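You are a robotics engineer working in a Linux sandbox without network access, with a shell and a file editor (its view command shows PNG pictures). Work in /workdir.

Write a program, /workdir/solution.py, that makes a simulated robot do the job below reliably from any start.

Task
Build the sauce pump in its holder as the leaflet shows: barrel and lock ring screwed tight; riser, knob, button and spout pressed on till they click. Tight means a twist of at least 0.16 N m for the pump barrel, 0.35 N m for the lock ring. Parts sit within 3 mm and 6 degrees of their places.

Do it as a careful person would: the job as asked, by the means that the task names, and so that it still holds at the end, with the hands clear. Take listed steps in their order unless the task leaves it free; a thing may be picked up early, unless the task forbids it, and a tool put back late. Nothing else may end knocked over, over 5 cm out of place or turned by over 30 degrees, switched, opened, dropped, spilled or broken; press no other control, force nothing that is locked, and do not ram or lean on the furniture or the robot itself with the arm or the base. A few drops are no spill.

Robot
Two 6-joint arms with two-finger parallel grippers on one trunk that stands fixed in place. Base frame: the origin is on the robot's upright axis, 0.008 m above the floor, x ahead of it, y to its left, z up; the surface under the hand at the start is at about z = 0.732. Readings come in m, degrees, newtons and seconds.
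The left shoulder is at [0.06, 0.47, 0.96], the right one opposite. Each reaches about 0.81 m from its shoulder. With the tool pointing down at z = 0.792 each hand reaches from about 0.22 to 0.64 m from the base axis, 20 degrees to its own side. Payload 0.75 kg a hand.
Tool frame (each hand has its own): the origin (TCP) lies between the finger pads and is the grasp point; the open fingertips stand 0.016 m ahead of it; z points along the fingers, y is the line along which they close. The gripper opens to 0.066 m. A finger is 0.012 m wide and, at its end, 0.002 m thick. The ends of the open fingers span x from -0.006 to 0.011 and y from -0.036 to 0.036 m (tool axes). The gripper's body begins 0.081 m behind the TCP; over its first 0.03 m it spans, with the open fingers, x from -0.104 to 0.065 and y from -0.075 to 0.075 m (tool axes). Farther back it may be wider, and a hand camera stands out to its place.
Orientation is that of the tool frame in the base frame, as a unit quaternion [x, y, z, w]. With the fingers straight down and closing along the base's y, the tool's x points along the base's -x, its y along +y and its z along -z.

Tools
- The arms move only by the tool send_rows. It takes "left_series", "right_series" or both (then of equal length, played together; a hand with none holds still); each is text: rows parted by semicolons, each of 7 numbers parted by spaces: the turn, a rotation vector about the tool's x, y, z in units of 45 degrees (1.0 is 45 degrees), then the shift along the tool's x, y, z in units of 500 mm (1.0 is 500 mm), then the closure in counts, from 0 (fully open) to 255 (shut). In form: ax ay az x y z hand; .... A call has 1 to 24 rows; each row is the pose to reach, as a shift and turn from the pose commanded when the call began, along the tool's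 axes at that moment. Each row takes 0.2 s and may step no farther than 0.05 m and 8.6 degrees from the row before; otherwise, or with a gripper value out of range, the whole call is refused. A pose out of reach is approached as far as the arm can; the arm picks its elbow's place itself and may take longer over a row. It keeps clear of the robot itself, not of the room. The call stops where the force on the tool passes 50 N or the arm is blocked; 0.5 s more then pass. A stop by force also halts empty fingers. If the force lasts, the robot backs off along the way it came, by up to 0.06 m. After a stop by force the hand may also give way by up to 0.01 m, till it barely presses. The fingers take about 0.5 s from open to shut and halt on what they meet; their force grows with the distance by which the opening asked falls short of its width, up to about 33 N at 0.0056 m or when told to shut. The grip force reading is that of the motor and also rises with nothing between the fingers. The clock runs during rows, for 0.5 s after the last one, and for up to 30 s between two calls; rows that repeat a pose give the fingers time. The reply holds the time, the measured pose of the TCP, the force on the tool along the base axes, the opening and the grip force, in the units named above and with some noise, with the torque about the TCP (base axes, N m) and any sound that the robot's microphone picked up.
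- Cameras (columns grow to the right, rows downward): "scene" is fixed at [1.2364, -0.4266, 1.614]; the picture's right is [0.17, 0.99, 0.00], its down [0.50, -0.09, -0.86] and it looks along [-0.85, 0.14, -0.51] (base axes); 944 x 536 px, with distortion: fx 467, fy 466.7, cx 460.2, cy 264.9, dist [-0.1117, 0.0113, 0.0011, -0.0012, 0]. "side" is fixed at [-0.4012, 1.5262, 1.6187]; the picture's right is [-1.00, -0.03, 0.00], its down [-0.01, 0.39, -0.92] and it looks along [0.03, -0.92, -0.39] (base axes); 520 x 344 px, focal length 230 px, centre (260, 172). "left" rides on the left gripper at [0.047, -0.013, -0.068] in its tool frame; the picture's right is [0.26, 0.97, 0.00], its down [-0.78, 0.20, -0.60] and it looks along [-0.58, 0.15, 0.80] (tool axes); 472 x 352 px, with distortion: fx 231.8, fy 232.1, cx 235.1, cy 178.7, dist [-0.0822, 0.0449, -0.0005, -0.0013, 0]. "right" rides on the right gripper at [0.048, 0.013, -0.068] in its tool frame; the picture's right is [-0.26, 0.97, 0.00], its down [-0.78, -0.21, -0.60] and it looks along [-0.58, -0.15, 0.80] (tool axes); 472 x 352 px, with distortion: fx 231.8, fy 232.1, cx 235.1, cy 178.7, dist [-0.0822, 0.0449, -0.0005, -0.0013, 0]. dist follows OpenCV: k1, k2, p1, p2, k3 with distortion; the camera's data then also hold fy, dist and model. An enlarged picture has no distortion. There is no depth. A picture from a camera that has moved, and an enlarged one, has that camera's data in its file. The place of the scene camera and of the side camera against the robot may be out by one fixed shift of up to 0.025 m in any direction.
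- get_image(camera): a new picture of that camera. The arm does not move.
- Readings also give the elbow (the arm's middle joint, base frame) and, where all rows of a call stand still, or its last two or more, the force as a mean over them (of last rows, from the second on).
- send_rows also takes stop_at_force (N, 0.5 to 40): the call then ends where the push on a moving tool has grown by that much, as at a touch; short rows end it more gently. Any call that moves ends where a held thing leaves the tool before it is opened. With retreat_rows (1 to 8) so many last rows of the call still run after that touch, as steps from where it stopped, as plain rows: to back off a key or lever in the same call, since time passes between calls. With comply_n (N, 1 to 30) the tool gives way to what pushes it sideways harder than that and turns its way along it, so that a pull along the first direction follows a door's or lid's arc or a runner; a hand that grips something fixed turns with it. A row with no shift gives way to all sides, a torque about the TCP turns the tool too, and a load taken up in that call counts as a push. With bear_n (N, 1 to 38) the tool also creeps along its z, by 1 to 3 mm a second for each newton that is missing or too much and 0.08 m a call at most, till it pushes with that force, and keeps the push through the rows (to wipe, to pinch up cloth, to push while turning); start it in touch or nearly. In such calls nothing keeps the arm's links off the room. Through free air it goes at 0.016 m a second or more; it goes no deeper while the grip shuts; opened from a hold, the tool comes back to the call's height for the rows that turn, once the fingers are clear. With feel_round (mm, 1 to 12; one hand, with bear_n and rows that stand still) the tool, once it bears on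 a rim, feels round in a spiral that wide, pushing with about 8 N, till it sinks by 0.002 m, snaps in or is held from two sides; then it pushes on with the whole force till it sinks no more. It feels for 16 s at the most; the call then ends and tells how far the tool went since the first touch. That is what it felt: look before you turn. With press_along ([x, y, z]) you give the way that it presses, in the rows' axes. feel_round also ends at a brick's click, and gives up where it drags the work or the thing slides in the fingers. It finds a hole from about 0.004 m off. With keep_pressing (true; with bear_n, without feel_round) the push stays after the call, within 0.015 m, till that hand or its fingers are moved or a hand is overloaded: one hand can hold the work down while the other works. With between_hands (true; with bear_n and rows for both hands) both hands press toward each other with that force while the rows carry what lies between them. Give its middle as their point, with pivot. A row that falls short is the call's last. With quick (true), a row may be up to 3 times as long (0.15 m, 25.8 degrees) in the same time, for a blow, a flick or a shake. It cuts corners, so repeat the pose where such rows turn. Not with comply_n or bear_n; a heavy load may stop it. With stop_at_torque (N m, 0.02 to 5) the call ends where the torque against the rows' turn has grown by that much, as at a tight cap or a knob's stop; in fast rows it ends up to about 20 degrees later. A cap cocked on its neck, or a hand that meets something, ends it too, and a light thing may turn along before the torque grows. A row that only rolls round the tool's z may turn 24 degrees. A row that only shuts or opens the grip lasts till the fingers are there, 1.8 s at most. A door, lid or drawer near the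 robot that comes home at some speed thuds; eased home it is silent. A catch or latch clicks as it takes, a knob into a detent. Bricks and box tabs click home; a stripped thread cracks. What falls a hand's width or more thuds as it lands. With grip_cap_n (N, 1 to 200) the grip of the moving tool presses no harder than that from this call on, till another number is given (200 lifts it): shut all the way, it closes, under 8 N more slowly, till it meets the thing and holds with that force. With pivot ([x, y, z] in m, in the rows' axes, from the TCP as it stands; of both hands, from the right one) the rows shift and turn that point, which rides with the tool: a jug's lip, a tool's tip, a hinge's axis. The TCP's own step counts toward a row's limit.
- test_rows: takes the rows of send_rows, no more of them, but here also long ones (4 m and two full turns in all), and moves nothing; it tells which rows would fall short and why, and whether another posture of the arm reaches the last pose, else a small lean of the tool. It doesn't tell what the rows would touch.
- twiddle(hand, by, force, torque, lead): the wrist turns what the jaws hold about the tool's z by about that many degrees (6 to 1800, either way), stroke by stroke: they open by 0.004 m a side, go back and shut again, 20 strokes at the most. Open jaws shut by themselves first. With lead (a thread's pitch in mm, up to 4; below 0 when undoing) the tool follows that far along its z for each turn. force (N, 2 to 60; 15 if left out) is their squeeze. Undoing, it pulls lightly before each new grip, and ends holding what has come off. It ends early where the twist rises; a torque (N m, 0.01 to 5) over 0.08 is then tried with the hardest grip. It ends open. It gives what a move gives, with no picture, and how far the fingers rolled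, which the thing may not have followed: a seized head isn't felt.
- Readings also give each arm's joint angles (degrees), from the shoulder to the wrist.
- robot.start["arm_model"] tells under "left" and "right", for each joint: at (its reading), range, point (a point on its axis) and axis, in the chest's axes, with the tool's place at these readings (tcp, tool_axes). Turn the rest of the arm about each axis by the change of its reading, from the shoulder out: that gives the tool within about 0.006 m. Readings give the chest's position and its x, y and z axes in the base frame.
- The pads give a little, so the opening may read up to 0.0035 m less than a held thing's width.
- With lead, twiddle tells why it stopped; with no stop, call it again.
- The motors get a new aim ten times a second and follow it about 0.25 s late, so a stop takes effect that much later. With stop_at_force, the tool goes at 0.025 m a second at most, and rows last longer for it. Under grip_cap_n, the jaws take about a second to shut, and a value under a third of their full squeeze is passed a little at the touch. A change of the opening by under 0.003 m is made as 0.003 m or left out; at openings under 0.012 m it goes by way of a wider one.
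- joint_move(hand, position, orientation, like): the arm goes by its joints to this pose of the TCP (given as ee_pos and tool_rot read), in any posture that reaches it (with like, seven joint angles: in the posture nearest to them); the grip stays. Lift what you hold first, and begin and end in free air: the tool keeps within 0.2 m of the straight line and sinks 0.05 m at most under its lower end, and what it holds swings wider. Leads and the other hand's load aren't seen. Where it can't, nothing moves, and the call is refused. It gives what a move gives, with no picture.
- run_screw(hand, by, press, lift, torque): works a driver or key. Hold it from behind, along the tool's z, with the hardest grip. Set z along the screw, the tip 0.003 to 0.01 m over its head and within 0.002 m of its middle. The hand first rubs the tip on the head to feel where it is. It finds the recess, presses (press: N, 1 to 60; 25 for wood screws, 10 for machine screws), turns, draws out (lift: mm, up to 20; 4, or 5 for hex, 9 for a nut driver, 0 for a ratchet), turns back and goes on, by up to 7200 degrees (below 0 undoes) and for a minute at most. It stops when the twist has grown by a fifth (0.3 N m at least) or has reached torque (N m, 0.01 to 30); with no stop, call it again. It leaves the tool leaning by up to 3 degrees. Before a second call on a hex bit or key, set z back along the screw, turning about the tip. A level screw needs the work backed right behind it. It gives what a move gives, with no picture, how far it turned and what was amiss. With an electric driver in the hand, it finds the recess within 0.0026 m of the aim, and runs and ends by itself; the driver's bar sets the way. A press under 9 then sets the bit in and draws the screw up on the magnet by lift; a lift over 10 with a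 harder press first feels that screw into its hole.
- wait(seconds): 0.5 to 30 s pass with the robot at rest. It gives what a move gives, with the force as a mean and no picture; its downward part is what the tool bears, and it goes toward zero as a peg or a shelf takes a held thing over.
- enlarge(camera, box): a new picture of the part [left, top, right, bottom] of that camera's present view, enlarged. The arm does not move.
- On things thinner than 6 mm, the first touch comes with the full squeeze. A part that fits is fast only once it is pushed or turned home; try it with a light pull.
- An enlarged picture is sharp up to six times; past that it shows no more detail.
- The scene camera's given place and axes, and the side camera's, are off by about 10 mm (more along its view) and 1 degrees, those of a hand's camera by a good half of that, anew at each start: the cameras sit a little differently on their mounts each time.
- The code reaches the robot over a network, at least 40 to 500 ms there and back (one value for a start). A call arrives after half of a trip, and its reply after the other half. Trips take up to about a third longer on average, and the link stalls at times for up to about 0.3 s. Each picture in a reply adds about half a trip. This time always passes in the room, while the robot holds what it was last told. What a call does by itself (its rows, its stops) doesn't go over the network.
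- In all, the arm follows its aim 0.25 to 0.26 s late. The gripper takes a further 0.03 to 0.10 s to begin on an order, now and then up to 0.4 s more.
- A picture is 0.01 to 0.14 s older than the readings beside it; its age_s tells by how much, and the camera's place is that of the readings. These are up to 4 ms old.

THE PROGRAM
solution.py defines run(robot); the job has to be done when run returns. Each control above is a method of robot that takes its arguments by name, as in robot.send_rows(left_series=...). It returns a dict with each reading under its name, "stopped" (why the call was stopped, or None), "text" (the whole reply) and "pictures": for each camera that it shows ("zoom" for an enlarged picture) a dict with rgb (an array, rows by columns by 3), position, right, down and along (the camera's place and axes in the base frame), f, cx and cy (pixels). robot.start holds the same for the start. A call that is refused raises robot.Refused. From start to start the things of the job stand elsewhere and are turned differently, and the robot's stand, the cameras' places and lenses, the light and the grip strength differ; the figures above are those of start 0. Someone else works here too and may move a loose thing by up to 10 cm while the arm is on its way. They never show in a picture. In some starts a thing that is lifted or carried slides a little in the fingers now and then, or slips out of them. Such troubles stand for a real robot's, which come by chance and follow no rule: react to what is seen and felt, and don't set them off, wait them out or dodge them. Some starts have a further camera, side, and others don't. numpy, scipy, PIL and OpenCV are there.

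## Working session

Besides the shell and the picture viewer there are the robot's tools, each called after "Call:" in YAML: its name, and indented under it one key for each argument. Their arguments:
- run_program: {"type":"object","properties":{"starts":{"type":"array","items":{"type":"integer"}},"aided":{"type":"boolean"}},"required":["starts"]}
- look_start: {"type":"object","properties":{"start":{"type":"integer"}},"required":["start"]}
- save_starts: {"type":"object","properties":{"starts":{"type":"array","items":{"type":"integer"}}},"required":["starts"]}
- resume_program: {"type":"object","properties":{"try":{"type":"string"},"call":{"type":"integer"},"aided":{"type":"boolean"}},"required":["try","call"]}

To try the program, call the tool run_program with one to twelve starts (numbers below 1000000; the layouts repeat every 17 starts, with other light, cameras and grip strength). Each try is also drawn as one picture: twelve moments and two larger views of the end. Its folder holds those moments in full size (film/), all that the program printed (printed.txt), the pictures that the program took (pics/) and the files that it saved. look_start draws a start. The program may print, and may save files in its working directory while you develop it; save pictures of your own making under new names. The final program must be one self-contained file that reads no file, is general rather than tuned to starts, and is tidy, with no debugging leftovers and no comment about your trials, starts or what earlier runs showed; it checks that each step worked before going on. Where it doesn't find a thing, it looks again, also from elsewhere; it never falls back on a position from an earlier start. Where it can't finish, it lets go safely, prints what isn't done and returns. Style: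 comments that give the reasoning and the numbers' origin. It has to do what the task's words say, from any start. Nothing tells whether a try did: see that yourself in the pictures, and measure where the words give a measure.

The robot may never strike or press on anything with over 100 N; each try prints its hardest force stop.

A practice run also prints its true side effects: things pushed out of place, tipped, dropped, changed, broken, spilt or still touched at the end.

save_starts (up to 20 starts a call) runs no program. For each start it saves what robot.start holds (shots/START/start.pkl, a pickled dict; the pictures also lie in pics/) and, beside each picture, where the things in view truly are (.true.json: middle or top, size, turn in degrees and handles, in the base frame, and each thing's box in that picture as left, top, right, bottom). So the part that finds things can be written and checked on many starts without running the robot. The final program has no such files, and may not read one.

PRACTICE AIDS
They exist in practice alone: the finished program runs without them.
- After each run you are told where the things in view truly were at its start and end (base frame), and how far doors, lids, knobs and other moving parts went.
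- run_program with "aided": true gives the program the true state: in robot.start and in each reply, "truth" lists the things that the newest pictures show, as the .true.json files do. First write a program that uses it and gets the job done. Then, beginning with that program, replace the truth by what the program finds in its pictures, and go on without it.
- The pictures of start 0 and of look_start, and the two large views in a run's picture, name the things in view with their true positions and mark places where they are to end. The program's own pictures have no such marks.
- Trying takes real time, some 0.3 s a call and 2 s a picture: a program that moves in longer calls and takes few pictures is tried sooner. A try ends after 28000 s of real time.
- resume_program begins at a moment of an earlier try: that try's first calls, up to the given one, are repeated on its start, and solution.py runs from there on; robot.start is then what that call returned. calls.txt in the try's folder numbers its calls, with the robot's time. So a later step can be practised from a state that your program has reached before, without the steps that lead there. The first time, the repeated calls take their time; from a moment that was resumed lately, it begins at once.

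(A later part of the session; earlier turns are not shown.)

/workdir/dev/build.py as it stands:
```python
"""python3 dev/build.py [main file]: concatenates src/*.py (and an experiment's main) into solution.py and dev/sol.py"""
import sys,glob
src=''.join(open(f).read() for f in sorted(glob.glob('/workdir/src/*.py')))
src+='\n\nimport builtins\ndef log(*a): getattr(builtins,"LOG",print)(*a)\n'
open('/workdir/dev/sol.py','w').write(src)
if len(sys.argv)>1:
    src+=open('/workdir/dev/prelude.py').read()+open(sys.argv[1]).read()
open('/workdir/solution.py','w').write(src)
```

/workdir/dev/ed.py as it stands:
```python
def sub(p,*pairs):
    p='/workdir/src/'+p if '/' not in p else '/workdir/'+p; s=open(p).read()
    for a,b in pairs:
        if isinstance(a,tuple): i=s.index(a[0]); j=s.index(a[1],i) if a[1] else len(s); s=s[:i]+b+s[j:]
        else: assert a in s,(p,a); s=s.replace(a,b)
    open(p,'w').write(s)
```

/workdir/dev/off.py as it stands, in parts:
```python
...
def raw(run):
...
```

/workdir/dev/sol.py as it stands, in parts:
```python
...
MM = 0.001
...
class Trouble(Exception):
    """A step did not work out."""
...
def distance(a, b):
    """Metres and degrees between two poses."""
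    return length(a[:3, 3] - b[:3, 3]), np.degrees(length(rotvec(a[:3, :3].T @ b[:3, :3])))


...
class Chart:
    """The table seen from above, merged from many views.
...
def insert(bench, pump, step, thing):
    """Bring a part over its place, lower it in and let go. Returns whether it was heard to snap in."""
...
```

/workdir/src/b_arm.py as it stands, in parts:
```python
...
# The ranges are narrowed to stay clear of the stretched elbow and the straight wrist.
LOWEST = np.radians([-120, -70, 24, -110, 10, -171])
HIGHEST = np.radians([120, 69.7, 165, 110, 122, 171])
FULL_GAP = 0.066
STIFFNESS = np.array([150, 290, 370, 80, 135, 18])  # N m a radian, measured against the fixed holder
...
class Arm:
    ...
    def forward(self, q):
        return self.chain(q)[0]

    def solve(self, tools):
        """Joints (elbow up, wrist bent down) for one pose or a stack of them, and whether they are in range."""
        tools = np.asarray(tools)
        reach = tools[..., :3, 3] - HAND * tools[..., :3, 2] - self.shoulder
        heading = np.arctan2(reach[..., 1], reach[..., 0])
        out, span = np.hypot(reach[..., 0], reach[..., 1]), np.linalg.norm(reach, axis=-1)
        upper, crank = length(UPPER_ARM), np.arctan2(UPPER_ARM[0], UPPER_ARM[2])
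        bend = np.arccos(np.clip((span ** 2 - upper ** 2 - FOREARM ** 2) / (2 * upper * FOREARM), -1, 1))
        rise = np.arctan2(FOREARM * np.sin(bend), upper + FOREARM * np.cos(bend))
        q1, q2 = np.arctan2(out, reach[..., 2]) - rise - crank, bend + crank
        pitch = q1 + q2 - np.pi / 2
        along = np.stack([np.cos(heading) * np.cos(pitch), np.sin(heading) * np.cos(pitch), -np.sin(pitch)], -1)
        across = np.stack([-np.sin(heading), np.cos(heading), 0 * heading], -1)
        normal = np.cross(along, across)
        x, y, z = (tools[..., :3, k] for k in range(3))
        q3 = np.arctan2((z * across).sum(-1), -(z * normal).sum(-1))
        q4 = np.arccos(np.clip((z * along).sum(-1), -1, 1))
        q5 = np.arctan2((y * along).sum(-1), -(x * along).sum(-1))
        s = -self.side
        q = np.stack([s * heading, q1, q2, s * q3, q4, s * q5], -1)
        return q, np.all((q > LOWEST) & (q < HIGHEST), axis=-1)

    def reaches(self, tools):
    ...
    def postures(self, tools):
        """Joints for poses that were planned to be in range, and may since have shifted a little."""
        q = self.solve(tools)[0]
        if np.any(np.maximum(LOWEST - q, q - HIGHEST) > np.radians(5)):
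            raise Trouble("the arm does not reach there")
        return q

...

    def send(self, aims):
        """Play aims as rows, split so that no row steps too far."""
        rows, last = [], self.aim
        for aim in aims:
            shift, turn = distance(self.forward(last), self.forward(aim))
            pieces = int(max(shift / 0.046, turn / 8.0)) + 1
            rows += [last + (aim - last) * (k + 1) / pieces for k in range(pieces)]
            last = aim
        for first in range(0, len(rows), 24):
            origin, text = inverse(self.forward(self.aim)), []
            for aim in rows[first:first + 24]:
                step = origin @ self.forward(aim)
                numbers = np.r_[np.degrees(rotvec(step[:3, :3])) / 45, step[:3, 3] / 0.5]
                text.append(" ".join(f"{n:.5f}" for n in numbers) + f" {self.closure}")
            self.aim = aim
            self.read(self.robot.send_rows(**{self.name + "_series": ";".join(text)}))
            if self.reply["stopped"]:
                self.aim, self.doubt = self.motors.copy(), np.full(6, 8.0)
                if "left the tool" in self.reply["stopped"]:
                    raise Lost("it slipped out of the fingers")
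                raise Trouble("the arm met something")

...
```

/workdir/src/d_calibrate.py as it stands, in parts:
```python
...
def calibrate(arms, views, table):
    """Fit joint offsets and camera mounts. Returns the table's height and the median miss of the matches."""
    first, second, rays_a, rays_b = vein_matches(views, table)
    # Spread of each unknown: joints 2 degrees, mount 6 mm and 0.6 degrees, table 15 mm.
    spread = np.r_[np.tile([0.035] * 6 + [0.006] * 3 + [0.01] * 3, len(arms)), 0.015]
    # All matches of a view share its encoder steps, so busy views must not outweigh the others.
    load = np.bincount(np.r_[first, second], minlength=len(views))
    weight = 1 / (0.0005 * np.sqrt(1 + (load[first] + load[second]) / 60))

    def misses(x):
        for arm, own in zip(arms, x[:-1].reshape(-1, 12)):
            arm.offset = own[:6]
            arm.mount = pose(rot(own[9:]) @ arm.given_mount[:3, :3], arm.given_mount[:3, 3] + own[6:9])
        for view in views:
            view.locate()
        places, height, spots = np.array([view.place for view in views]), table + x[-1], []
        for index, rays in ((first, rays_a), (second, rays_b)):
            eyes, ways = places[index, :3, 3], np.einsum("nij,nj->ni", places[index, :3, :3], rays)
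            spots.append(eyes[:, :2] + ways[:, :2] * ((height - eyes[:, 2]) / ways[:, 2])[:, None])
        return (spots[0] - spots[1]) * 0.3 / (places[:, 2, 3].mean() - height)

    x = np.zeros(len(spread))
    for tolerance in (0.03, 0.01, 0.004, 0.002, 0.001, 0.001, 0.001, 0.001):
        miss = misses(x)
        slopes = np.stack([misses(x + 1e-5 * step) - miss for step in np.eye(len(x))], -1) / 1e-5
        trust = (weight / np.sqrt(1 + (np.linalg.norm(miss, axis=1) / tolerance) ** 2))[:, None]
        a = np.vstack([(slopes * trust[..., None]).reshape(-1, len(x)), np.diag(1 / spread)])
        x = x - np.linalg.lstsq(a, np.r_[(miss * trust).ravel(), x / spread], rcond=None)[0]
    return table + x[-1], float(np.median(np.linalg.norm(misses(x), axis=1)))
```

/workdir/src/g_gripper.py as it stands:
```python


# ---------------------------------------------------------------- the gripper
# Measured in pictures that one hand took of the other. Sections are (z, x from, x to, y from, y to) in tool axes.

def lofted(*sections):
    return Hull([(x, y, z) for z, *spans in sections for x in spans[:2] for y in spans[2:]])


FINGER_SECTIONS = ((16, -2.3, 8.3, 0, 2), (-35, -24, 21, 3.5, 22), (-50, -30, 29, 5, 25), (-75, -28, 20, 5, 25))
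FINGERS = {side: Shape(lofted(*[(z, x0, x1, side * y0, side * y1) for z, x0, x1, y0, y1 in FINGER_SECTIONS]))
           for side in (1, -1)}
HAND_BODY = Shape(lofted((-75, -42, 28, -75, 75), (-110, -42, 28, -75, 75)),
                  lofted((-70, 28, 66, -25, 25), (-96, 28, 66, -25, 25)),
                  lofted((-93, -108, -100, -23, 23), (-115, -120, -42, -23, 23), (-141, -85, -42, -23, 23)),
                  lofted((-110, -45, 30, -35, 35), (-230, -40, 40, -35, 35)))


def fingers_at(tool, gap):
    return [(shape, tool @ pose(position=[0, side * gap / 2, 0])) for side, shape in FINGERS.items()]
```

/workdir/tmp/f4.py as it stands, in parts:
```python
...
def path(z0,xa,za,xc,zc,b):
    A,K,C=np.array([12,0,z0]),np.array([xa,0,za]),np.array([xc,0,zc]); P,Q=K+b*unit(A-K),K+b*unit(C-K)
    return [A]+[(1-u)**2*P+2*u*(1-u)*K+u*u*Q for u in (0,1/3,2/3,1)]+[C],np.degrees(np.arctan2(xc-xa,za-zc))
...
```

```bash
cd /workdir && cat src/m_handle.py; cat dev/prelude.py dev/exp_all.py
```

```text
# ---------------------------------------------------------------- handling parts

def measure_grip(bench):
    """See how the held part lies in the fingers, where it may have slid or swung round."""
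    arm, thing = bench.working, bench.held
    thing.place, thing.views = arm.tool @ bench.grip, []
    bench.snap(arm, thing)
    tool, best = thing.views[-1].tool, (0.7 * FOUND, bench.grip)
    for swing, spread, doubt in [(0, (1.2, 1.2, 1.2, 2, 2, 2), 0)] + [(swing, (4, 1, 4, 3, 9, 3), 0.05)
                                                                      for swing in (0, -20, 20, -40, 40, -60, 60)]:
        if swing and best[0] > FOUND:
            break
        guess = tool @ turned(bench.grip, rot_y(swing), np.array([PAD_X, 0, TIP_Z / 2]))
        place, share = fit(thing.shape, guess, thing.views, spread, tool, bench.hiders(thing))
        if share - doubt > best[0]:
            best = share - doubt, inverse(tool) @ thing.kind.like(place, tool @ bench.grip)
    log(" in hand", round(best[0], 2), fmt(best[1] @ inverse(bench.grip)), arm.gap)
    if best[1] is bench.grip and not holds(arm, bench.width):
        raise Lost("it is no longer in the fingers")
    bench.grip, thing.place = best[1], arm.tool @ best[1]


def holds(arm, width):
    """Whether the fingers have shut on something of this width. The pads give by up to 3.5 mm."""
    return max(width - 4.5 * MM, 0.5 * MM) < arm.gap < width + 1.5 * MM


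def take(bench, thing, hold, lift):
    """Pick a part up, unless a last look shows that it lies too far off for this hold."""
    arm, planned = hold.arm, thing.place
    arm.want_gap(hold.width + hold.stop.opening)
    bench.travel(arm, arm.postures(drawn_back(hold.tool, 40 * MM)))
    bench.snap(arm, thing)
    share = bench.measure(thing, (3, 3, 0.8, 1, 1, 3), 1)
    log(" hover", round(share, 2), fmt(inverse(planned) @ thing.place))
    if share < FOUND:
        raise Lost("it is no longer there")
    if thing.kind.apart(planned, thing.place) > 5 * MM:
        return
    tool = thing.place @ inverse(planned) @ hold.tool
    arm.settle(tool, tool[:3, 2], 1.6 * MM)
    # The closing fingers centre the part between them.
    grip = shifted(inverse(arm.tool) @ thing.place, [0, -(inverse(arm.tool) @ tool)[1, 3], 0])
    arm.set_gap(0)
    log(" gap", arm.gap, round(hold.width, 4))
    if not holds(arm, hold.width):
        raise Lost("the fingers missed it")
    bench.held, bench.grip, bench.width, bench.origin = thing, grip, hold.width, thing.place
    arm.move(shifted(arm.tool, lift * UP), 10 * MM)
    measure_grip(bench)


def height_over(bench, place):
    return (bench.working.tool @ bench.grip)[2, 3] - place[2, 3]


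def steer(bench, place, poses, force=0):
    """Take the held part through poses over a place, pressing it down. Returns the height that it gets to."""
    bench.working.bear(poses @ inverse(bench.grip), force, bench.grip[:3, 3])
    trace(bench, place)
    # The valve block tips out of its holder if the pump is pushed aside.
    if length((bench.working.tool @ bench.grip - place)[:2, 3]) > 6 * MM:
        raise Trouble("it is pushed aside")
    return height_over(bench, place)


def glide(bench, place, heights, force=0):
    return steer(bench, place, [shifted(place, height * UP) for height in heights], force)


def sink(bench, place, lowest):
    """Lower the held part over a place until it rests, or is down to lowest. Returns its height.

    The arm gives by 1 mm for 2 N, so a step of 4 mm that is blocked presses lightly and shows as a lag.
    """
    height, stalls = height_over(bench, place), 0
    while height > lowest and stalls < 2:
        step = 2 * MM if stalls else min(4 * MM, height - lowest + 2 * MM)
        before, height = height, glide(bench, place, height - step * np.array([0.4, 0.7, 0.85, 0.94, 0.98, 1]), 2 * stalls)
        stalls = stalls + 1 if before - height < 0.8 * MM else 0
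    trace()
    return height


def rock(bench, place, lowest):
    """Walk a part down a rod that it grips, by rocking it. Under a plain push the soft arm would lunge as it frees."""
    height, force = height_over(bench, place), 6
    outward = unit((place[:3, 3] - bench.working.shoulder) * [1, 1, 0])
    while height > lowest and force < 24:
        here = shifted(place, height * UP)
        poses = [turned(here, rot(outward * np.radians(tilt)), apply(here, bench.held.shape.middle))
                 for tilt in (4, 0, -4, 0) * 4 + (0,)]
        before, height = height, steer(bench, place, poses, force)
        force = force + 2 if before - height < 0.8 * MM else max(force - 1, 5)
        if before - height > 6 * MM:
            break
    trace()
    if force >= 24:
        raise Trouble("it sticks on the rod")


def peck(bench, place, rim):
    """Find the opening for a part that rests on a rim at this height. Returns the place where it went in.

    It is lifted and set down on the points of a sunflower spiral: sliding it would drag the loose parts along.
    """
    bias = np.zeros(3)
    for k in range(25):
        offset = rot_z(137.5 * k) @ [0.45 * MM * np.sqrt(k), 0, 0]
        spot = shifted(place, offset - bias)
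        if glide(bench, spot, rim + MM * np.array([4, 6, 6, 4, 2.5, 1.5, 0.7, 0, -0.7, -1.4, -2.1, -2.8, -3.5])) < rim - 1.5 * MM:
            trace()
            return spot
        bias[:2] += 0.35 * ((bench.working.tool @ bench.grip)[:3, 3] - place[:3, 3] - offset)[:2]
    trace()
    raise Trouble("it does not go in")


def feed(bench, place, lowest, home, rubbing):
    """Lower the held part into a place, past all rims and the heights where it rubs. Returns the line it took.

    It is in once it rests below the height home.
    """
    spot = place
    for _ in range(10):
        height = sink(bench, spot, lowest)
        if height < home:
            return spot
        if rubbing[0] < height < rubbing[1]:
            rock(bench, place, rubbing[0])
        else:
            spot = peck(bench, place, height)
    raise Trouble("it does not go in")


def let_go(bench, opening=OPENING):
    arm, thing = bench.working, bench.held
    arm.bear([arm.tool] * 2, 0)
    thing.place, thing.views, bench.held = arm.tool @ bench.grip, [], None
    arm.set_gap(bench.width + opening)
    arm.move(drawn_back(arm.tool, 40 * MM), 8 * MM)


def hover(bench, place, height):
    """Carry the held part to this height over a place. Returns False if it has slid so that the hold is no good."""
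    arm, before = bench.working, bench.grip
    bench.travel(arm, arm.postures(shifted(place, height * UP) @ inverse(bench.grip)))
    measure_grip(bench)
    return bench.held.kind.apart(before, bench.grip) < 3 * MM


def put_down(bench, hold):
    """Put the held part on the table, unless it has slid so that the hold is no good. Returns whether it did."""
    thing, place = bench.held, hold.tool @ bench.grip
    if hover(bench, place, hold.stop.lift):
        sink(bench, place, -3 * MM)
        let_go(bench)
        thing.place = thing.kind.like(hold.stop.rest.place)
    return not bench.held


def bring(bench, thing, goal, aside=False):
    """Get a part to hover over the goal, by way of stopovers if need be, and return its pose at the goal.

    With aside, get it only to a stopover.
    """
    for _ in range(12):
        hold = next_hold(bench, thing, goal, aside)
        log("hold", hold.arm.name, "lean", round(angle_between(hold.tool[:3, 2], -UP)), hold.tool[:3, 3],
            "pick" if not bench.held else "goal" if hold.stop is goal else "put", np.degrees(hold.arm.solve(hold.tool)[0]).round())
        if not bench.held:
            # What is stuck part way into the pump has to be lifted straight out.
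            offset = goal.place[:3, 3] + goal.lift * UP - thing.place[:3, 3]
            take(bench, thing, hold, max(30 * MM, offset[2] * (length(offset[:2]) < 10 * MM)))
        elif hold.stop is goal:
            place = hold.tool @ bench.grip
            if hover(bench, place, goal.lift):
                return place
        elif put_down(bench, hold) and aside:
            return thing.place
    raise Trouble("it keeps shifting")


def free_hand(bench):
    """Open the fingers a little and draw them back from whatever they are at."""
    arm, bench.held = bench.working, None
    arm.bear([arm.tool] * 2, 0)
    arm.set_gap(arm.gap + OPENING * (arm.closure == 255))
    if arm.reaches(drawn_back(arm.tool, 30 * MM)):
        arm.move(drawn_back(arm.tool, 30 * MM), 8 * MM)


import sys,time,pickle,glob
sys.path.insert(0,'/workdir/dev')
import rec
from rec import Rec
np.set_printoptions(linewidth=200,suppress=True,precision=2)
def _log(*a):
    with open('log.txt','a') as f: print(f'[{REC.calls}]',*a,file=f)
builtins.LOG=_log
def begin(robot,state=None):
    global REC
    REC=Rec(robot)
    if state is None: return Bench(REC)
    S=rec.load_state(glob.glob('/workdir/runs/'+state)[0],globals(),REC); REC.calls=S['calls']; REC.truth=S['truth']
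    for a in S['b'].arms:
        a.snaps=0
        if not hasattr(a,'doubt'): a.doubt,a.stickiness=np.full(6,8.),np.ones(6)
    return S['b']
def checkpoint(b,name='state'):
    for t in b.things:
        t.views=t.views[-4:]
        for v in t.views: v.__dict__.pop('edges',None)
    rec.save_state(dict(b=b,truth=REC.truth,calls=REC.calls),name+'.pkl',globals()); log('checkpoint',name)
def true(name): return [(x['centre'],x['yaw'],x['tilt'],x['foot_top_z']) for x in REC.latest if name in x['name']]
def one(b,k,n=0): return [t for t in b.things if t.kind is k][n]
def fmt(P): return f'{P[:3,3]*1e3} {np.degrees(rotvec(P[:3,:3]))}'
def miss(a,T): return f'{(a.tool[:3,3]-T[:3,3])*1e3} {np.degrees(rotvec(a.tool[:3,:3]@T[:3,:3].T))}'
def extra(a): return ' | '.join(l for l in a.reply['text'].split('\n') if not l.startswith(('left_','right_','chest','time_s','head')) and 'joints allow' not in l)
def show(b,a,name): 
    import cv2; cv2.imwrite(name+'.png',a.picture().rgb[...,::-1])
_tr=[]
def trace(b=None,P=None):
    if b is None:
        log(' path',' '.join(_tr)); _tr.clear(); return
    a=b.working; d=((a.tool@b.grip)[:3,3]-P[:3,3])*1e3
    _tr.append(f'({d[0]:.1f} {d[1]:.1f} {d[2]:.1f} F{a.force[2]:.0f}){extra(a)}')
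import traceback
RESUME=None
def run(robot):
    t0=time.process_time(); b=begin(robot,RESUME and RESUME[0]); k=RESUME[1] if RESUME else -1; b.__dict__.setdefault('origin',None)
    try:
        if not RESUME: take_stock(b); checkpoint(b,'stock')
        if not hasattr(b,'pump'): b.pump=Pump(b)
        for k in range(max(k,0),len(STEPS)):
            log('STEP',k,STEPS[k].kind.name); carry_out(b,b.pump,STEPS[k]); checkpoint(b,f's{k}')
        k='all'; withdraw(b)
    except Exception as e:
        log(traceback.format_exc()); print('STOP',k,repr(e))
    log('END',k,'cpu',round(time.process_time()-t0),'sim',REC.now)
```

```bash
cd /workdir && cat src/n_build.py
```

```text
# ---------------------------------------------------------------- building the pump

class Step:
    """How a part goes into the pump, in millimetres in the pump's frame.

    Its foot passes the first rim at the height mouth and ends at seat; the landmark is the part that shows where.
    It is let go short above the seat: there its thread begins, or the fingers can follow no farther.
    """

    def __init__(self, kind, landmark, x, mouth, seat, short=0, opening=12, snaps=False, torque=0.0, rubs=(0, 0)):
        self.kind, self.landmark, self.snaps, self.torque = kind, landmark, snaps, torque
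        self.seat = pose(position=np.array([x, 0, seat]) * MM)
        self.depth, self.short, self.opening = (mouth - seat - short) * MM, short * MM, opening * MM
        self.rubbing, self.thread = (np.array(rubs) - seat) * MM, self.short if torque else 0

    def goal(self, pump):
        return Stop(shifted(pump.place @ self.seat, self.short * UP), 0, self.depth + 22 * MM, self.opening)

    def holds(self, pump, thing):
        """Whether a part sits at this place, or on its thread, as closely as the task asks."""
        place = shifted(pump.place @ self.seat, self.thread * UP)
        shift, turn = distance(place, self.kind.like(thing.place, place))
        return shift < 3 * MM and turn < 6


# The order is the leaflet's.
STEPS = (Step(BLOCK, HOLDER, 0, 18, 5),
         Step(BALL, BLOCK, 0, 39, 17, short=17, opening=5),
         Step(BALL, BLOCK, SPAN, 39, 17, short=22, opening=5),
         Step(BARREL, BLOCK, 0, 39, 27, short=4, torque=0.16),
         Step(RISER, BLOCK, SPAN, 39, 27, snaps=True),
         Step(SPRING, BARREL, 0, 128, 27, short=76, opening=6),
         Step(PISTON, BARREL, 0, 128, 72),
         Step(GUIDE, BARREL, 0, 178, 118, rubs=(131, 163)),
         Step(LID, GUIDE, 0, 178, 112),
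         Step(LOCK_RING, GUIDE, 0, 178, 115, short=6, torque=0.35),
         Step(RING, LOCK_RING, 0, 178, 142),
         Step(RING, LOCK_RING, 0, 178, 151),
         Step(KNOB, RING, 0, 178, 167, snaps=True),
         Step(BUTTON, KNOB, 0, 190, 185, snaps=True),
         Step(SPOUT, RISER, SPAN, 136, 119, snaps=True))
PITCH = 2 * MM
HOLD_DOWN = 12  # newtons that keep the loose valve block in its holder while a thread is turned
PRESSES = range(8, 45, 6)  # newtons; a push fit takes up to about 32
PRESSING_HEIGHT = {RISER: 109 * MM, KNOB: 18 * MM, BUTTON: 15 * MM, SPOUT: 32 * MM}
TURNING_HEIGHT = {BARREL: 86 * MM, LOCK_RING: 21 * MM}  # where the TCP sets the pads on the part's widest ring


class Pump:
    """The parts mounted so far. They move as one, as the valve block has some play in the holder."""

    def __init__(self, bench):
        if not any(thing.kind is HOLDER for thing in bench.things):
            bench.things.append(find_again(bench, HOLDER))
        self.holder = holder = next(thing for thing in bench.things if thing.kind is HOLDER)
        self.parts = []
        self.place = pose(rot_z(bearing(holder.place[:3, 0])), holder.place[:3, 3])

    def part(self, kind):
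        return [thing for thing in (self.holder, *self.parts) if thing.kind is kind][-1]

    def move(self, change):
        self.place = change @ self.place
        for thing in self.parts:
            thing.place = change @ thing.place


def peek(bench, thing, marks):
    """Take a close-up of these points of a thing, moving the hand aside just so far that its load does not hide them."""
    arm, points, choices = bench.working, bench.obstacles(), []
    room = min(bench.clearance(arm, arm.q, points), SAFE) - 5 * MM
    for reach, heading in [(0, 0), *itertools.product((0.02, 0.04, 0.06, 0.09, 0.12), range(0, 360, 30))]:
        q, fine = arm.solve(shifted(arm.tool, rot_z(heading) @ [reach, 0, 0]))
        if fine and bench.clearance(arm, q, points) > room:
            view = View(arm.lens, arm, q - arm.offset)
            hiders = view.hiders + bench.hiders(thing, bench.held) + [(bench.held.shape, view.tool @ bench.grip)]
            hidden = [shape.hides(apply(inverse(place), marks), apply(inverse(place), view.eye)) for shape, place in hiders]
            shown = (view.contains(view.project(marks), 8) & ~np.any(hidden, axis=0)).mean()
            again = any(length(view.eye - other.eye) < 15 * MM for other in thing.views)
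            choices.append((shown - 4 * reach - 0.05 * strain(q) - 0.5 * again, q, shown, reach))
    _, q, shown, reach = max(choices, key=lambda choice: choice[0])
    log(" peek", round(shown, 2), reach)
    arm.follow(arm.arc(arm.q, q, 15 * MM))
    bench.held.place = arm.tool @ bench.grip
    thing.views.append(arm.close_up(marks, 1.5))


def locate_mouth(bench, pump, step):
    """Measure the pump's place from the posture that will mount the part, so that the arm's own errors cancel."""
    landmark, mouth = pump.part(step.landmark), apply(pump.place @ step.seat, (step.short + step.depth) * UP)
    away = np.linalg.norm((landmark.skin - mouth) * [1, 1, 3], axis=1)
    marks, landmark.views = landmark.skin[away < away.min() + 15 * MM], []
    for _ in range(3):
        peek(bench, landmark, marks[::len(marks) // 40 + 1])
        turn = 0.7 if landmark.kind.symmetry == "none" else 0.001
        place, share = fit(landmark.shape, landmark.place, landmark.views[-1:], (1.5, 1.5, 0.7, 0.001, 0.001, turn),
                           hiders=bench.hiders(landmark))
        log(" mouth", round(share, 2), (place[:3, 3] - landmark.place[:3, 3]) / MM)
        if share > FOUND:
            change, landmark.place = place @ inverse(landmark.place), landmark.place
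            pump.move(change)
            landmark.place = place
            return change
    raise Trouble(f"the {step.landmark.name} does not show where it should")


def snap_home(bench, place):
    """Press the held part ever harder until it is heard to snap in, or slides in the fingers."""
    for force in PRESSES:
        if bench.working.snaps or glide(bench, place, [height_over(bench, place) - 1 * MM] * 3, force) < -5 * MM:
            break
    trace()


def press(bench, step, thing):
    """Press a part home with the tips of the shut fingers."""
    top, points, choices = apply(thing.place, PRESSING_HEIGHT[thing.kind] * UP), bench.obstacles(thing), []
    tip = np.array([PAD_X, 0, TIP_Z])
    for arm, lean, heading in itertools.product(bench.arms, range(0, 46, 5), SPINS):
        tool = tool_pose(top, heading, lean) @ pose(position=-tip)
        q, fine = arm.solve([tool, shifted(tool, 25 * MM * UP)])
        if fine.all() and elbow_room(points, tool, 0, 0) > 2 * MM:
            choices.append(((lean / 25) ** 2 + strain(q).max(), arm, tool))
    if not choices:
        raise Trouble("no hand can press it")
    _, arm, tool = min(choices, key=lambda choice: choice[0])
    arm.want_gap(0)
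    bench.travel(arm, arm.postures(shifted(tool, 25 * MM * UP)))
    arm.settle(shifted(tool, 7 * MM * UP), -UP, 1.2 * MM, tip)
    arm.snaps = 0
    for force in (0, 2, 4, *PRESSES):
        if not arm.snaps and length((arm.tool - tool)[:2, 3]) < 5 * MM:
            arm.bear([shifted(tool, (arm.tool[2, 3] - tool[2, 3] - (2 if force < 8 else 1) * MM) * UP)] * 3, force, tip)
            log(" press", force, miss(arm, tool), arm.force, extra(arm))
    arm.bear([arm.tool] * 2, 0)
    arm.move(shifted(tool, 25 * MM * UP), 8 * MM)
    if not arm.snaps:
        print(f"The {thing.kind.name} was pressed on firmly, but no click was heard.")


def insert(bench, pump, step, thing):
    """Bring a part over its place, lower it in and let go. Returns whether it was heard to snap in."""
    place = bring(bench, thing, step.goal(pump))
    arm = bench.working
    place = locate_mouth(bench, pump, step) @ place
    arm.move(shifted(place, (step.depth + 18 * MM) * UP) @ inverse(bench.grip), 12 * MM)
    arm.settle(shifted(place, (step.depth + 4 * MM) * UP) @ inverse(bench.grip), -UP, 0.8 * MM, bench.grip[:3, 3])
    arm.snaps = 0
    try:
        # Heights are known to 2 mm or so. Apart from the button's, no rim is under 7 mm above a part's place.
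        lowest, home = (1 if step.short > step.thread else -4) * MM, min(4.5 * MM, 0.6 * step.depth)
        place = feed(bench, place, lowest, home, step.rubbing)
        if step.snaps:
            snap_home(bench, place)
    except Lost:
        raise
    except Trouble:
        trace()
        # A part that grips the rod is left there, as it would draw the piston out.
        height = height_over(bench, place)
        if not (arm.snaps or height < step.rubbing[1]):
            arm.bear([shifted(place, each * UP) @ inverse(bench.grip)
                      for each in np.linspace(height, step.depth + 18 * MM, 14)], 0)
            raise
    log(" release", true(thing.kind.name))
    let_go(bench, step.opening)
    return arm.snaps > 0


def confirm(bench, pump, step, thing):
    """Look whether a part that was let go has come to its place: from where the hand is, then from elsewhere."""
    expected = thing.kind.like(shifted(pump.place @ step.seat, step.thread * UP))
    for slant in (None, 5, 35):
        thing.place = expected
        if slant:
            bench.look(thing, slant)
        else:
            bench.snap(bench.working, thing)
        share = bench.measure(thing, (1.5, 1.5, 1.5, 2, 2, 2), 1)
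        log(" after", round(share, 2), fmt(inverse(expected) @ thing.place), true(thing.kind.name))
        if share > FOUND and step.holds(pump, thing):
            return
    raise Lost("it does not show at its place")


def longest_stroke(bench, thing):
    """The arm and its poses, 4 degrees apart, that turn a mounted part farthest clockwise.

    An upright hand only rolls its wrist. Where the arms are too short for that, a leaning hand circles the part.
    """
    points, centre, best = bench.obstacles(thing), apply(thing.place, TURNING_HEIGHT[thing.kind] * UP), (0, None, None)
    for arm, lean, roll in itertools.product(bench.arms, range(0, 41, 5), (0, 180)):
        tools = np.array([tool_pose(centre, -heading, lean, roll) for heading in range(0, 720, 4)])
        q, fine = arm.solve([tools, drawn_back(tools, 22 * MM)])
        good = fine.all(0) & (strain(q).max(0) < 1.2)
        good[1:] &= np.abs(np.diff(q[0], axis=0)).max(1) < 0.3
        for run in np.split(np.arange(len(tools)), np.nonzero(~good)[0]):
            run = run[1:73]
            merit = len(run) * np.exp(-lean / 30 - strain(q[0, run]).sum() / (len(run) + 1))
            if merit > best[0] and all(elbow_room(points, tool, FULL_GAP, 0) > 0 for tool in tools[run[::4]]):
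                best = merit, arm, tools[run]
    if best[1] is None:
        raise Trouble("no hand can turn it")
    return best[1:]


def turn(arm, first, span, left, torque):
    """Turn the gripped part by up to span degrees. Returns how far it went and whether it is tight.

    The twist is read between short calls, as a stop on torque misses a thread that is tight from the outset.
    The calls get shorter still when few degrees of the thread are left.
    """
    # The joints' friction shows in the reading, the more so the more the hand leans.
    friction = 0.1 + 0.35 * length(first[:2, 2])
    start, width, angle, firm = shifted(first, (arm.tool[2, 3] - first[2, 3]) * UP), arm.gap, 0, 0
    arm.bear([start] * 2, HOLD_DOWN)
    while angle < span and firm < 2:
        step = 1 if arm.moment[2] > friction + 0.15 else np.clip(left - angle - 20, 4, 32)
        angles = np.linspace(angle, min(angle + step, span), int(step / 4) + 2)[1:]
        tools = [shifted(turned(start, rot_z(-each), start[:3, 3]), -PITCH * each / 360 * UP) for each in angles]
        arm.bear(tools, HOLD_DOWN)
        angle, firm = angles[-1], firm + 1 if arm.moment[2] > torque + friction + 0.12 else 0
        _tr.append(f"{angle:.0f}:{arm.moment[2]:.2f}/{arm.force[2]:.0f}/{distance(arm.tool, tools[-1])[1]:.1f}/{distance(arm.tool, tools[-1])[0] / MM:.1f}{extra(arm)}")
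        if abs(arm.gap - width) > 2 * MM or length((arm.tool - tools[-1])[:2, 3]) > 4 * MM:
            break
    trace()
    arm.bear([arm.tool] * 2, 0)
    return angle, firm >= 2


def screw(bench, step, thing):
    """Turn a part that stands on its thread until it is tight, stroke by stroke."""
    arm, tools = longest_stroke(bench, thing)
    log(" stroke", arm.name, len(tools) * 4, "lean", round(angle_between(tools[0][:3, 2], -UP)), np.degrees(arm.solve(tools[[0, -1]])[0]).round().tolist())
    left = 360 * step.thread / PITCH
    arm.want_gap(FULL_GAP)
    bench.travel(arm, arm.postures(drawn_back(tools[0], 22 * MM)))
    while left > -720:
        first = shifted(tools[0], (PITCH * max(left, 0) / 360 - step.thread) * UP)
        arm.settle(first, first[:3, 2], 1.5 * MM)
        arm.set_gap(0)
        angle, tight = turn(arm, first, 4 * len(tools) - 4, left, step.torque)
        left -= angle
        arm.set_gap(FULL_GAP)
        arm.move(drawn_back(arm.tool, 22 * MM), 8 * MM)
        if tight:
            log(" tight", left, true(thing.kind.name))
            return
        arm.follow(arm.postures(drawn_back(tools[:int(angle / 4) + 1:2][::-1], 22 * MM)))
    raise Trouble("it does not get tight")


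def in_the_way(bench, ghost, thing):
    """Whether a part lies where these points of the pump will be, or will be hard to take once they are there."""
    away = cKDTree(ghost).query(thing.skin)[0].min()
    # The fingers that set the valve block down come to just above the holder's wall, which a ball hardly tops.
    if away < (6 if thing.kind is BALL else 25) * MM or away > 0.25:
        return away < 0.25
    points, now, later = bench.obstacles(thing), np.inf, np.inf
    for hold in sorted(picks(bench, thing), key=lambda hold: hold.cost):
        if hold.cost < later:
            cost = hold.cost + crowding(points, hold)
            now, later = min(now, cost), min(later, cost + crowding(ghost, hold))
    return later > now + STOPOVER


def find_on_pump(bench, pump, step):
    """A part that sits anywhere on its way into the pump, or None."""
    for height in np.arange(step.thread, step.short + step.depth + 10 * MM, 20 * MM):
        thing = examine(bench, step.kind, [shifted(pump.place @ step.seat, (height + more * MM) * UP) for more in (0, -7, 7)])
        if thing:
            return thing
    return None


def persist(bench, pump, step, thing, action):
    """Carry out an action on a part. If it goes wrong, start over, and first find the part unless it is still held."""
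    for tries_left in reversed(range(7)):
        try:
            return action(bench, pump, step, thing)
        except Trouble as trouble:
            print(f"{thing.kind.name}: {trouble}")
            log("TROUBLE", trouble, true(thing.kind.name), extra(bench.working))
            last = apply(bench.working.tool @ bench.grip, thing.shape.middle) if bench.held else thing.middle
            if isinstance(trouble, Lost) or not bench.held:
                free_hand(bench)
            if not tries_left:
                raise
        if not bench.held:
            bench.things.remove(thing)
            over_pump = length((last - apply(pump.place @ step.seat, thing.shape.middle))[:2]) < 20 * MM
            found = over_pump and find_on_pump(bench, pump, step) or find_again(bench, step.kind, last)
            thing.place, thing.views = found.place, found.views
            bench.things.append(thing)
            log("found", thing.middle, true(thing.kind.name))


def set_aside(bench, pump, step, thing):
    bring(bench, thing, step.goal(pump), aside=True)


def mount(bench, pump, step, thing):
    snapped = False
    if bench.held or not step.holds(pump, thing):
        snapped = insert(bench, pump, step, thing)
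        confirm(bench, pump, step, thing)
    thing.place = shifted(pump.place @ step.seat, step.thread * UP)
    if step.snaps and not snapped:
        press(bench, step, thing)
    if step.torque:
        screw(bench, step, thing)
    thing.place = pump.place @ step.seat
    pump.parts.append(thing)


def carry_out(bench, pump, step):
    """One step of the leaflet, after moving the later parts that it would cover up."""
    def loose(kind):
        return [thing for thing in bench.things if thing.kind is kind and thing not in pump.parts]

    if step.kind in (BLOCK, BARREL, RISER, LID):
        ghost = apply(pump.place @ step.seat, step.kind.shape.skin)
        for later in STEPS[STEPS.index(step) + 1:]:
            for thing in loose(later.kind):
                if in_the_way(bench, ghost, thing):
                    log("ASIDE", thing.kind.name)
                    persist(bench, pump, later, thing, set_aside)
    if not loose(step.kind):
        bench.things.append(find_again(bench, step.kind))
    persist(bench, pump, step, loose(step.kind)[0], mount)


def withdraw(bench):
    """Put down what is still held, and take the hands clear."""
    for _ in range(3):
        if bench.held:
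            points = bench.obstacles()
            choices = [hold for stop in free_stops(bench, bench.held) + [Stop(bench.origin, 5 * STOPOVER)] for hold in puts(bench, stop)]
            if choices:
                put_down(bench, min(choices, key=lambda hold: hold.cost + crowding(points, hold)))
    if bench.working:
        bench.travel(bench.working, PARKED)


def run(robot):
    bench, steps = Bench(robot), list(STEPS)
    try:
        take_stock(bench)
        pump = Pump(bench)
        while steps:
            carry_out(bench, pump, steps[0])
            del steps[0]
    except (Trouble, robot.Refused) as trouble:
        print(f"Stopped: {trouble}. Not done:", ", ".join(step.kind.name for step in steps))
    try:
        withdraw(bench)
    except (Trouble, robot.Refused) as trouble:
        print(f"The hands are not back at rest: {trouble}")
```

View /workdir/start0/pics/000_scene.png

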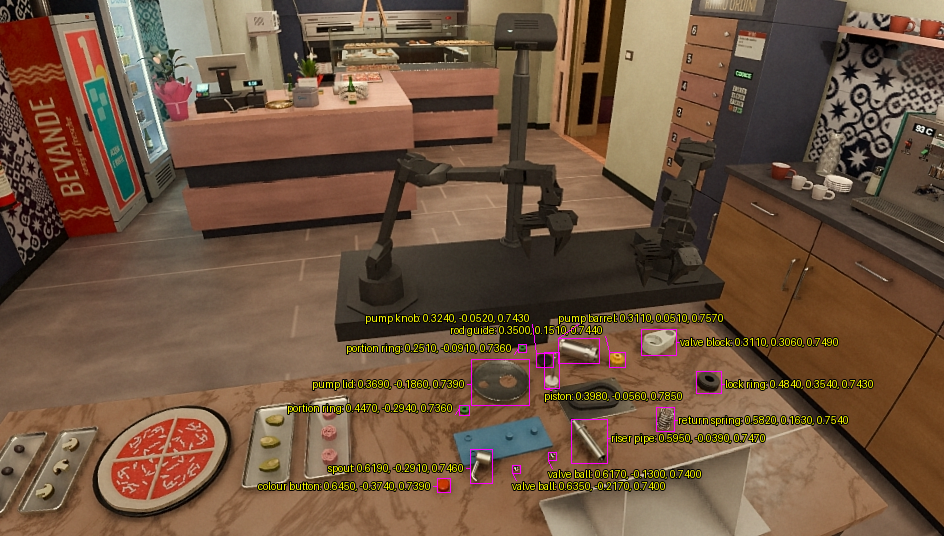

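View /workdir/tmp/top.png

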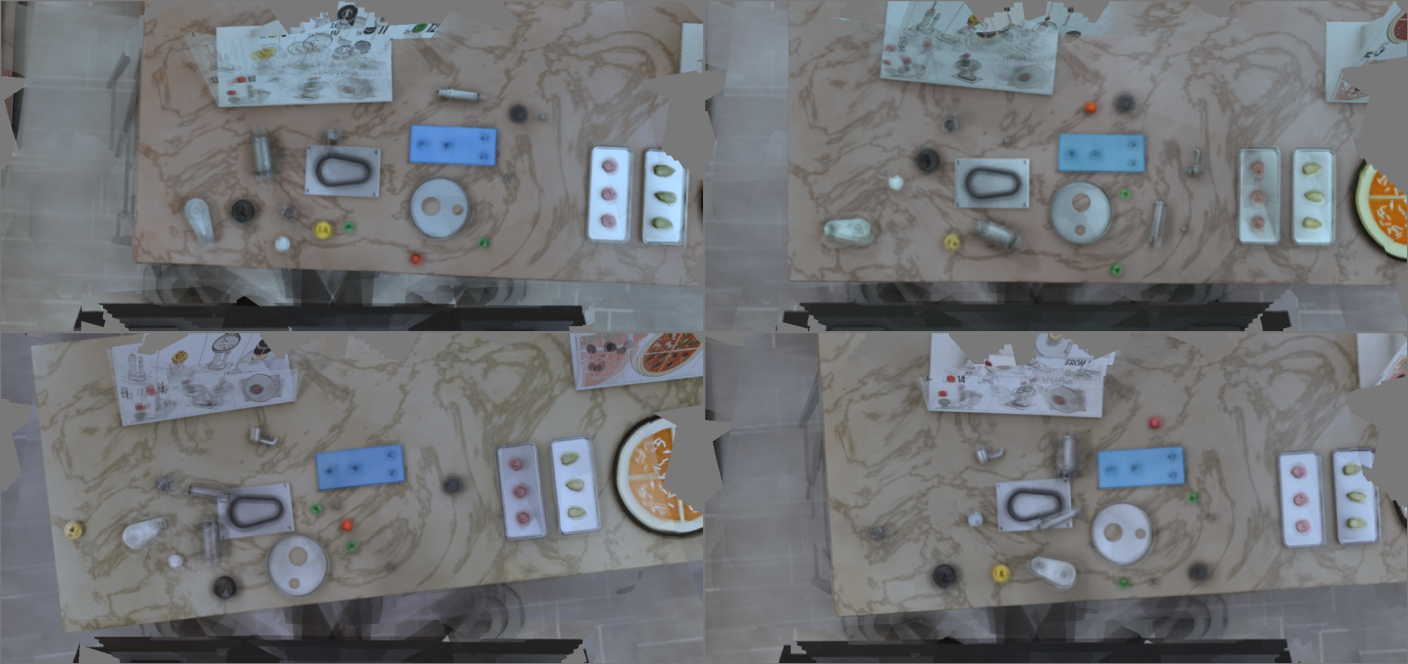

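```bash
cd /workdir && cat tmp/top.py dev/off.py dev/rec.py dev/ed.py dev/sum.sh dev/f.sh; ls runs | tr '\n' ' '; df -h . | tail -1
```

```text
import sys; sys.path.insert(0,'dev')
from off import *
ims=[]
for name in sys.argv[1:]:
    arms,views,t,truth=survey('runs/'+name); c=Chart(views,t,(.1,-.9),(.9,.8))
    im=np.exp(c.colours[0].astype(np.float32))*120; ims.append(cv2.resize(im.clip(0,255).astype(np.uint8)[::-1,::-1],None,fx=.62,fy=.62,interpolation=cv2.INTER_AREA))
cv2.imwrite('tmp/top.png',np.vstack([np.hstack(ims[:2]),np.hstack(ims[2:])])[...,::-1])
"""offline: arms and views of a logged survey"""
import sys,pickle,os,glob,json,time; sys.path.insert(0,'/workdir/dev')
from sol import *
from util import *
import rec
def raw(run):
    L=rec.load(run)
    class R: start=L[0][2]
    arms={n:Arm(R,n) for n in('left','right')}; views=[]
    for n,kw,r in L[1:]:
        if n=='send_rows':
            for a in arms.values(): a.read(r)
        if n=='get_image' and len(views)<32:
            a=arms[kw['camera']]; v=View(r['pictures'][a.name],a); v.before=a.motors.copy(); v.age=r['pictures'][a.name].get('age_s'); v.truth=r.get('truth',[]); views.append(v)
    return list(arms.values()),views,L
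def survey(run):
    arms,views,L=raw(run); c=run+'/cal.pkl'
    if not os.path.exists(c):
        t,m=calibrate(arms,views,0.738); pickle.dump((t,[(a.offset,a.mount) for a in arms]),open(c,'wb'))
    t,cal=pickle.load(open(c,'rb'))
    for a,(o,m) in zip(arms,cal): a.offset,a.mount=o,m
    for v in views: v.locate()
    truth={}
    for v in views:
        for x in v.truth: 
            if not any(n==x['name'] and length(np.array(c)-x['centre'])<.012 for n,c in truth): truth[(x['name'],tuple(x['centre']))]=x
    return arms,views,t,list(truth.values())
def chart(run,views,t):
    f=run+'/chart.pkl'
    if not os.path.exists(f):
        d=Chart(views,t,(.18,-.75),(.86,.72)); d.views=None; del d.edges; pickle.dump(d,open(f,'wb'))
    c=pickle.load(open(f,'rb')); c.views=views; return c
def state(run,name='state.pkl'):
    import sol
    class U(pickle.Unpickler):
        def persistent_load(s,k): return {**rec._names(vars(sol)),'robot':None}[k]
    return U(open(f'{run}/{name}','rb')).load()
def overlay(v,things,hiders=(),scale=1,g=0.7,cols=((0,255,255),(255,0,255),(255,255,0))):
    im=cv2.resize(gam(v.rgb,g),None,fx=scale,fy=scale,interpolation=cv2.INTER_CUBIC)
    for (sh,P),c in zip(things,cols*9):
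        for p in Sighting(v,sh,P,[np.eye(4)],hiders).pixels: cv2.circle(im,tuple(np.round(((p+0.5)*scale-0.5)*8).astype(int)),8,c,-1,cv2.LINE_AA,3)
    return im
"""Development only: a robot wrapper that logs every call and reply."""
import pickle, numpy as np, cv2
class Rec:
    def __init__(s, robot):
        s._r=robot; s.start=robot.start; s.Refused=robot.Refused
        s._f=open('log.pkl','wb'); s.calls=-1; s.truth=[]; s.now=0; s._put('start',{},robot.start)
    def _put(s,name,kw,r):
        r=dict(r); s.calls+=1; s.now=r.get('time_s',s.now)
        new=r.get('truth') or []
        s.latest=new or getattr(s,'latest',[])
        for x in new:
            same=[t for t in s.truth if t['name']==x['name'] and not any(t is n for n in new)]
            near=[t for t in same if np.linalg.norm(np.array(t['centre'])-x['centre'])<.006]
            drop=near if x['name'] in('valve ball','portion ring') else same
            s.truth=[t for t in s.truth if not any(t is d for d in drop)]+[x]
        if r.get('pictures'):
            r['pictures']={c:{**p,'rgb':cv2.imencode('.png',p['rgb'])[1]} for c,p in r['pictures'].items()}
        pickle.dump((name,kw,r),s._f); s._f.flush()
    def note(s,tag,**kw):
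        pickle.dump(('note',dict(tag=tag,**kw),{}),s._f); s._f.flush()
    def __getattr__(s,name):
        def f(**kw):
            r=getattr(s._r,name)(**kw); s._put(name,kw,r); return r
        return f
def load(run):
    import glob
    p=run if '/' in str(run) else glob.glob(f'/workdir/runs/{int(run):03d}_*')[0]
    out=[]
    with open(p+'/log.pkl','rb') as f:
        while True:
            try: n,kw,r=pickle.load(f)
            except Exception: break
            for c,pic in (r.get('pictures') or {}).items(): pic['rgb']=cv2.imdecode(pic['rgb'],cv2.IMREAD_COLOR)
            out.append((n,kw,r))
    return out

def _names(G):
    out={}
    def add(k,v):
        if isinstance(v,type) and v.__module__==G['Arm'].__module__ or type(v).__name__ in('Shape','Kind'): out.setdefault(k,v)
    for k,v in G.items():
        add(k,v)
        if isinstance(v,dict) and k.isupper():
            for kk,vv in v.items(): add(f'{k}/{kk}',vv)
    return out
def save_state(obj,path,G):
    ids={id(v):k for k,v in _names(G).items()}
    class P(pickle.Pickler):
        def persistent_id(s,o): return 'robot' if isinstance(o,Rec) else ids.get(id(o))
    with open(path,'wb') as f: P(f).dump(obj)
def load_state(path,G,robot=None):
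    names={**_names(G),'robot':robot}
    class U(pickle.Unpickler):
        def persistent_load(s,k): return names[k]
    return U(open(path,'rb')).load()
def sub(p,*pairs):
    p='/workdir/src/'+p if '/' not in p else '/workdir/'+p; s=open(p).read()
    for a,b in pairs:
        if isinstance(a,tuple): i=s.index(a[0]); j=s.index(a[1],i) if a[1] else len(s); s=s[:i]+b+s[j:]
        else: assert a in s,(p,a); s=s.replace(a,b)
    open(p,'w').write(s)
#!/bin/bash
# dev/sum.sh 041 -> troubles and ends of that batch
for r in /workdir/runs/$1*; do echo "== $(basename $r)"; awk '/ STEP /{s=$4" "$5} /stock .* None|ASIDE|END|Error/{print substr($0,1,150)} /TROUBLE/{print substr($1" "s": "substr($0,index($0,"TROUBLE")+8),1,150)}' $r/log.txt | tail -${2:-12}; done
f () 
{ 
    grep -v "settle\| gap \|stock \|plan \|checkp" runs/$1/log.txt | awk -v a=$2 -v b=$3 '{n=substr($1,2)+0} n>=a&&n<=b' | cut -c1-${4:-240}
}
003_start0 004_start0 005_start0 006_start0 007_start0 008_start0 008_start4 009_start0 011_start17 011_start18 011_start19 011_start20 011_start21 011_start22 011_start23 011_start24 011_start25 012_start21 013_start26 013_start27 013_start28 013_start29 013_start30 013_start31 013_start32 013_start33 014_start18 014_start21 014_start22 014_start25 014_start26 014_start27 014_start29 014_start31 015_start17 015_start18 015_start19 015_start20 015_start21 016_start17 017_start17 018_start17 019_start17 020_start17 021_start17 022_start17 023_start17 024_start17 025_start17 026_start17 027_start17 028_start17 029_start17 030_start17 031_start17 032_start17 033_start17 034_start17 035_start17 036_start17 037_start17 038_start17 039_start17 040_start17 041_start35 041_start36 041_start37 041_start38 /dev/vda        252G  3.4G   78G   5% /
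```

```bash
cd /workdir && cat > tmp/e1.py <<'EOF'
import sys; sys.path.insert(0,'dev')
from ed import sub
sub('b_arm.py',
('''LOWEST = np.radians([-120, -70, 24, -110, 10, -171])
HIGHEST = np.radians([120, 69.7, 165, 110, 122, 171])
''','''LOWEST = np.radians([-120, -70, 24, -110, 10, -173])
HIGHEST = np.radians([120, 69.7, 165, 110, 122, 173])
PLATFORM_EDGE = (0.21, 0.845)  # x and z: the robot keeps the hands this far from the platform that it stands on
'''),
('''        return q, np.all((q > LOWEST) & (q < HIGHEST), axis=-1)
''','''        corners = tools[..., 0:3:2, :3] @ HAND_BODY.points.T + tools[..., 0:3:2, 3:]
        clear = np.any(corners > np.c_[list(PLATFORM_EDGE)], axis=-2).all(-1)
        return q, clear & (self.overshoot(q) < 0)

    def overshoot(self, q):
        """How far a posture lies beyond the joints' ranges."""
        return np.maximum(LOWEST + self.offset - q, q - self.offset - HIGHEST).max(-1)
'''),
('for one pose or a stack of them, and whether they are in range.','for one pose or a stack of them, and whether the arm can take them.'),
('if np.any(np.maximum(LOWEST - q, q - HIGHEST) > np.radians(5)):','if np.any(self.overshoot(q) > np.radians(5)):'),
(('    def send(self, aims):','        for first in range(0, len(rows), 24):'),'''    def steps(self, start, end):
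        """Aims from start to end, halved until each is within what a row may step."""
        shift, turn = distance(self.forward(start), self.forward(end))
        if shift < 0.048 and turn < 8.3:
            return [end]
        return self.steps(start, (start + end) / 2) + self.steps((start + end) / 2, end)

    def send(self, aims):
        """Play aims as rows."""
        rows = [row for start, end in zip([self.aim, *aims], aims) for row in self.steps(start, end)]
'''))
sub('g_gripper.py',('lofted((-110, -45, 30, -35, 35), (-230, -40, 40, -35, 35)))','lofted(*[(z, -45, front, -35, 35) for z, front in ((-110, 30), (-150, 34), (-190, 37), (-230, 40))]))'))
sub('d_calibrate.py',
('''    """Fit joint offsets and camera mounts. Returns the table's height and the median miss of the matches."""''',
 '''    """Fit joint offsets and camera mounts. Returns the table's height and the spots where its veins were seen."""'''),
('''    def misses(x):
''','''    def sightings(x):
'''),
('''        return (spots[0] - spots[1]) * 0.3 / (places[:, 2, 3].mean() - height)
''','''        return spots[0], (spots[0] - spots[1]) * 0.3 / (places[:, 2, 3].mean() - height)
'''),
('''        miss = misses(x)
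        slopes = np.stack([misses(x + 1e-5 * step) - miss for''','''        miss = sightings(x)[1]
        slopes = np.stack([sightings(x + 1e-5 * step)[1] - miss for'''),
('''    return table + x[-1], float(np.median(np.linalg.norm(misses(x), axis=1)))
''','''    spots, miss = sightings(x)
    agreeing = np.linalg.norm(miss, axis=1) < 1.2 * MM
    if agreeing.mean() < 0.5:
        raise Trouble("the pictures of the table do not agree")
    return table + x[-1], spots[agreeing]
'''))
EOF
python3 tmp/e1.py && python3 dev/build.py && cat > tmp/hull.py <<'EOF'
import sys; sys.path.insert(0,'dev')
from off import *
ims=[]
for name in sys.argv[1:]:
    arms,views,L=raw('runs/'+name); t,sp=calibrate(arms,views,0.738); c=Chart(views,t,(.1,-.9),(.9,.8))
    im=(np.exp(c.colours[0].astype(np.float32))*120).clip(0,255).astype(np.uint8)
    px=((sp-(.1,-.9))/c.CELL)[:,::-1].round().astype(np.int32)
    for p in px: cv2.circle(im,tuple(p),2,(255,255,0),-1)
    cv2.polylines(im,[cv2.convexHull(px)],True,(255,0,0),2); print(name,len(sp))
    ims.append(cv2.resize(im[::-1,::-1],None,fx=.45,fy=.45,interpolation=cv2.INTER_AREA))
cv2.imwrite('tmp/top.png',np.vstack([np.hstack(ims[:2]),np.hstack(ims[2:])])[...,::-1])
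EOF
export OMP_NUM_THREADS=1; time python3 tmp/hull.py 041_start3{5,6,7,8}
```

```text
041_start35 3842
041_start36 3810
041_start37 6856
041_start38 8019
real	0m59.386s
user	1m2.458s
sys	0m2.053s
```

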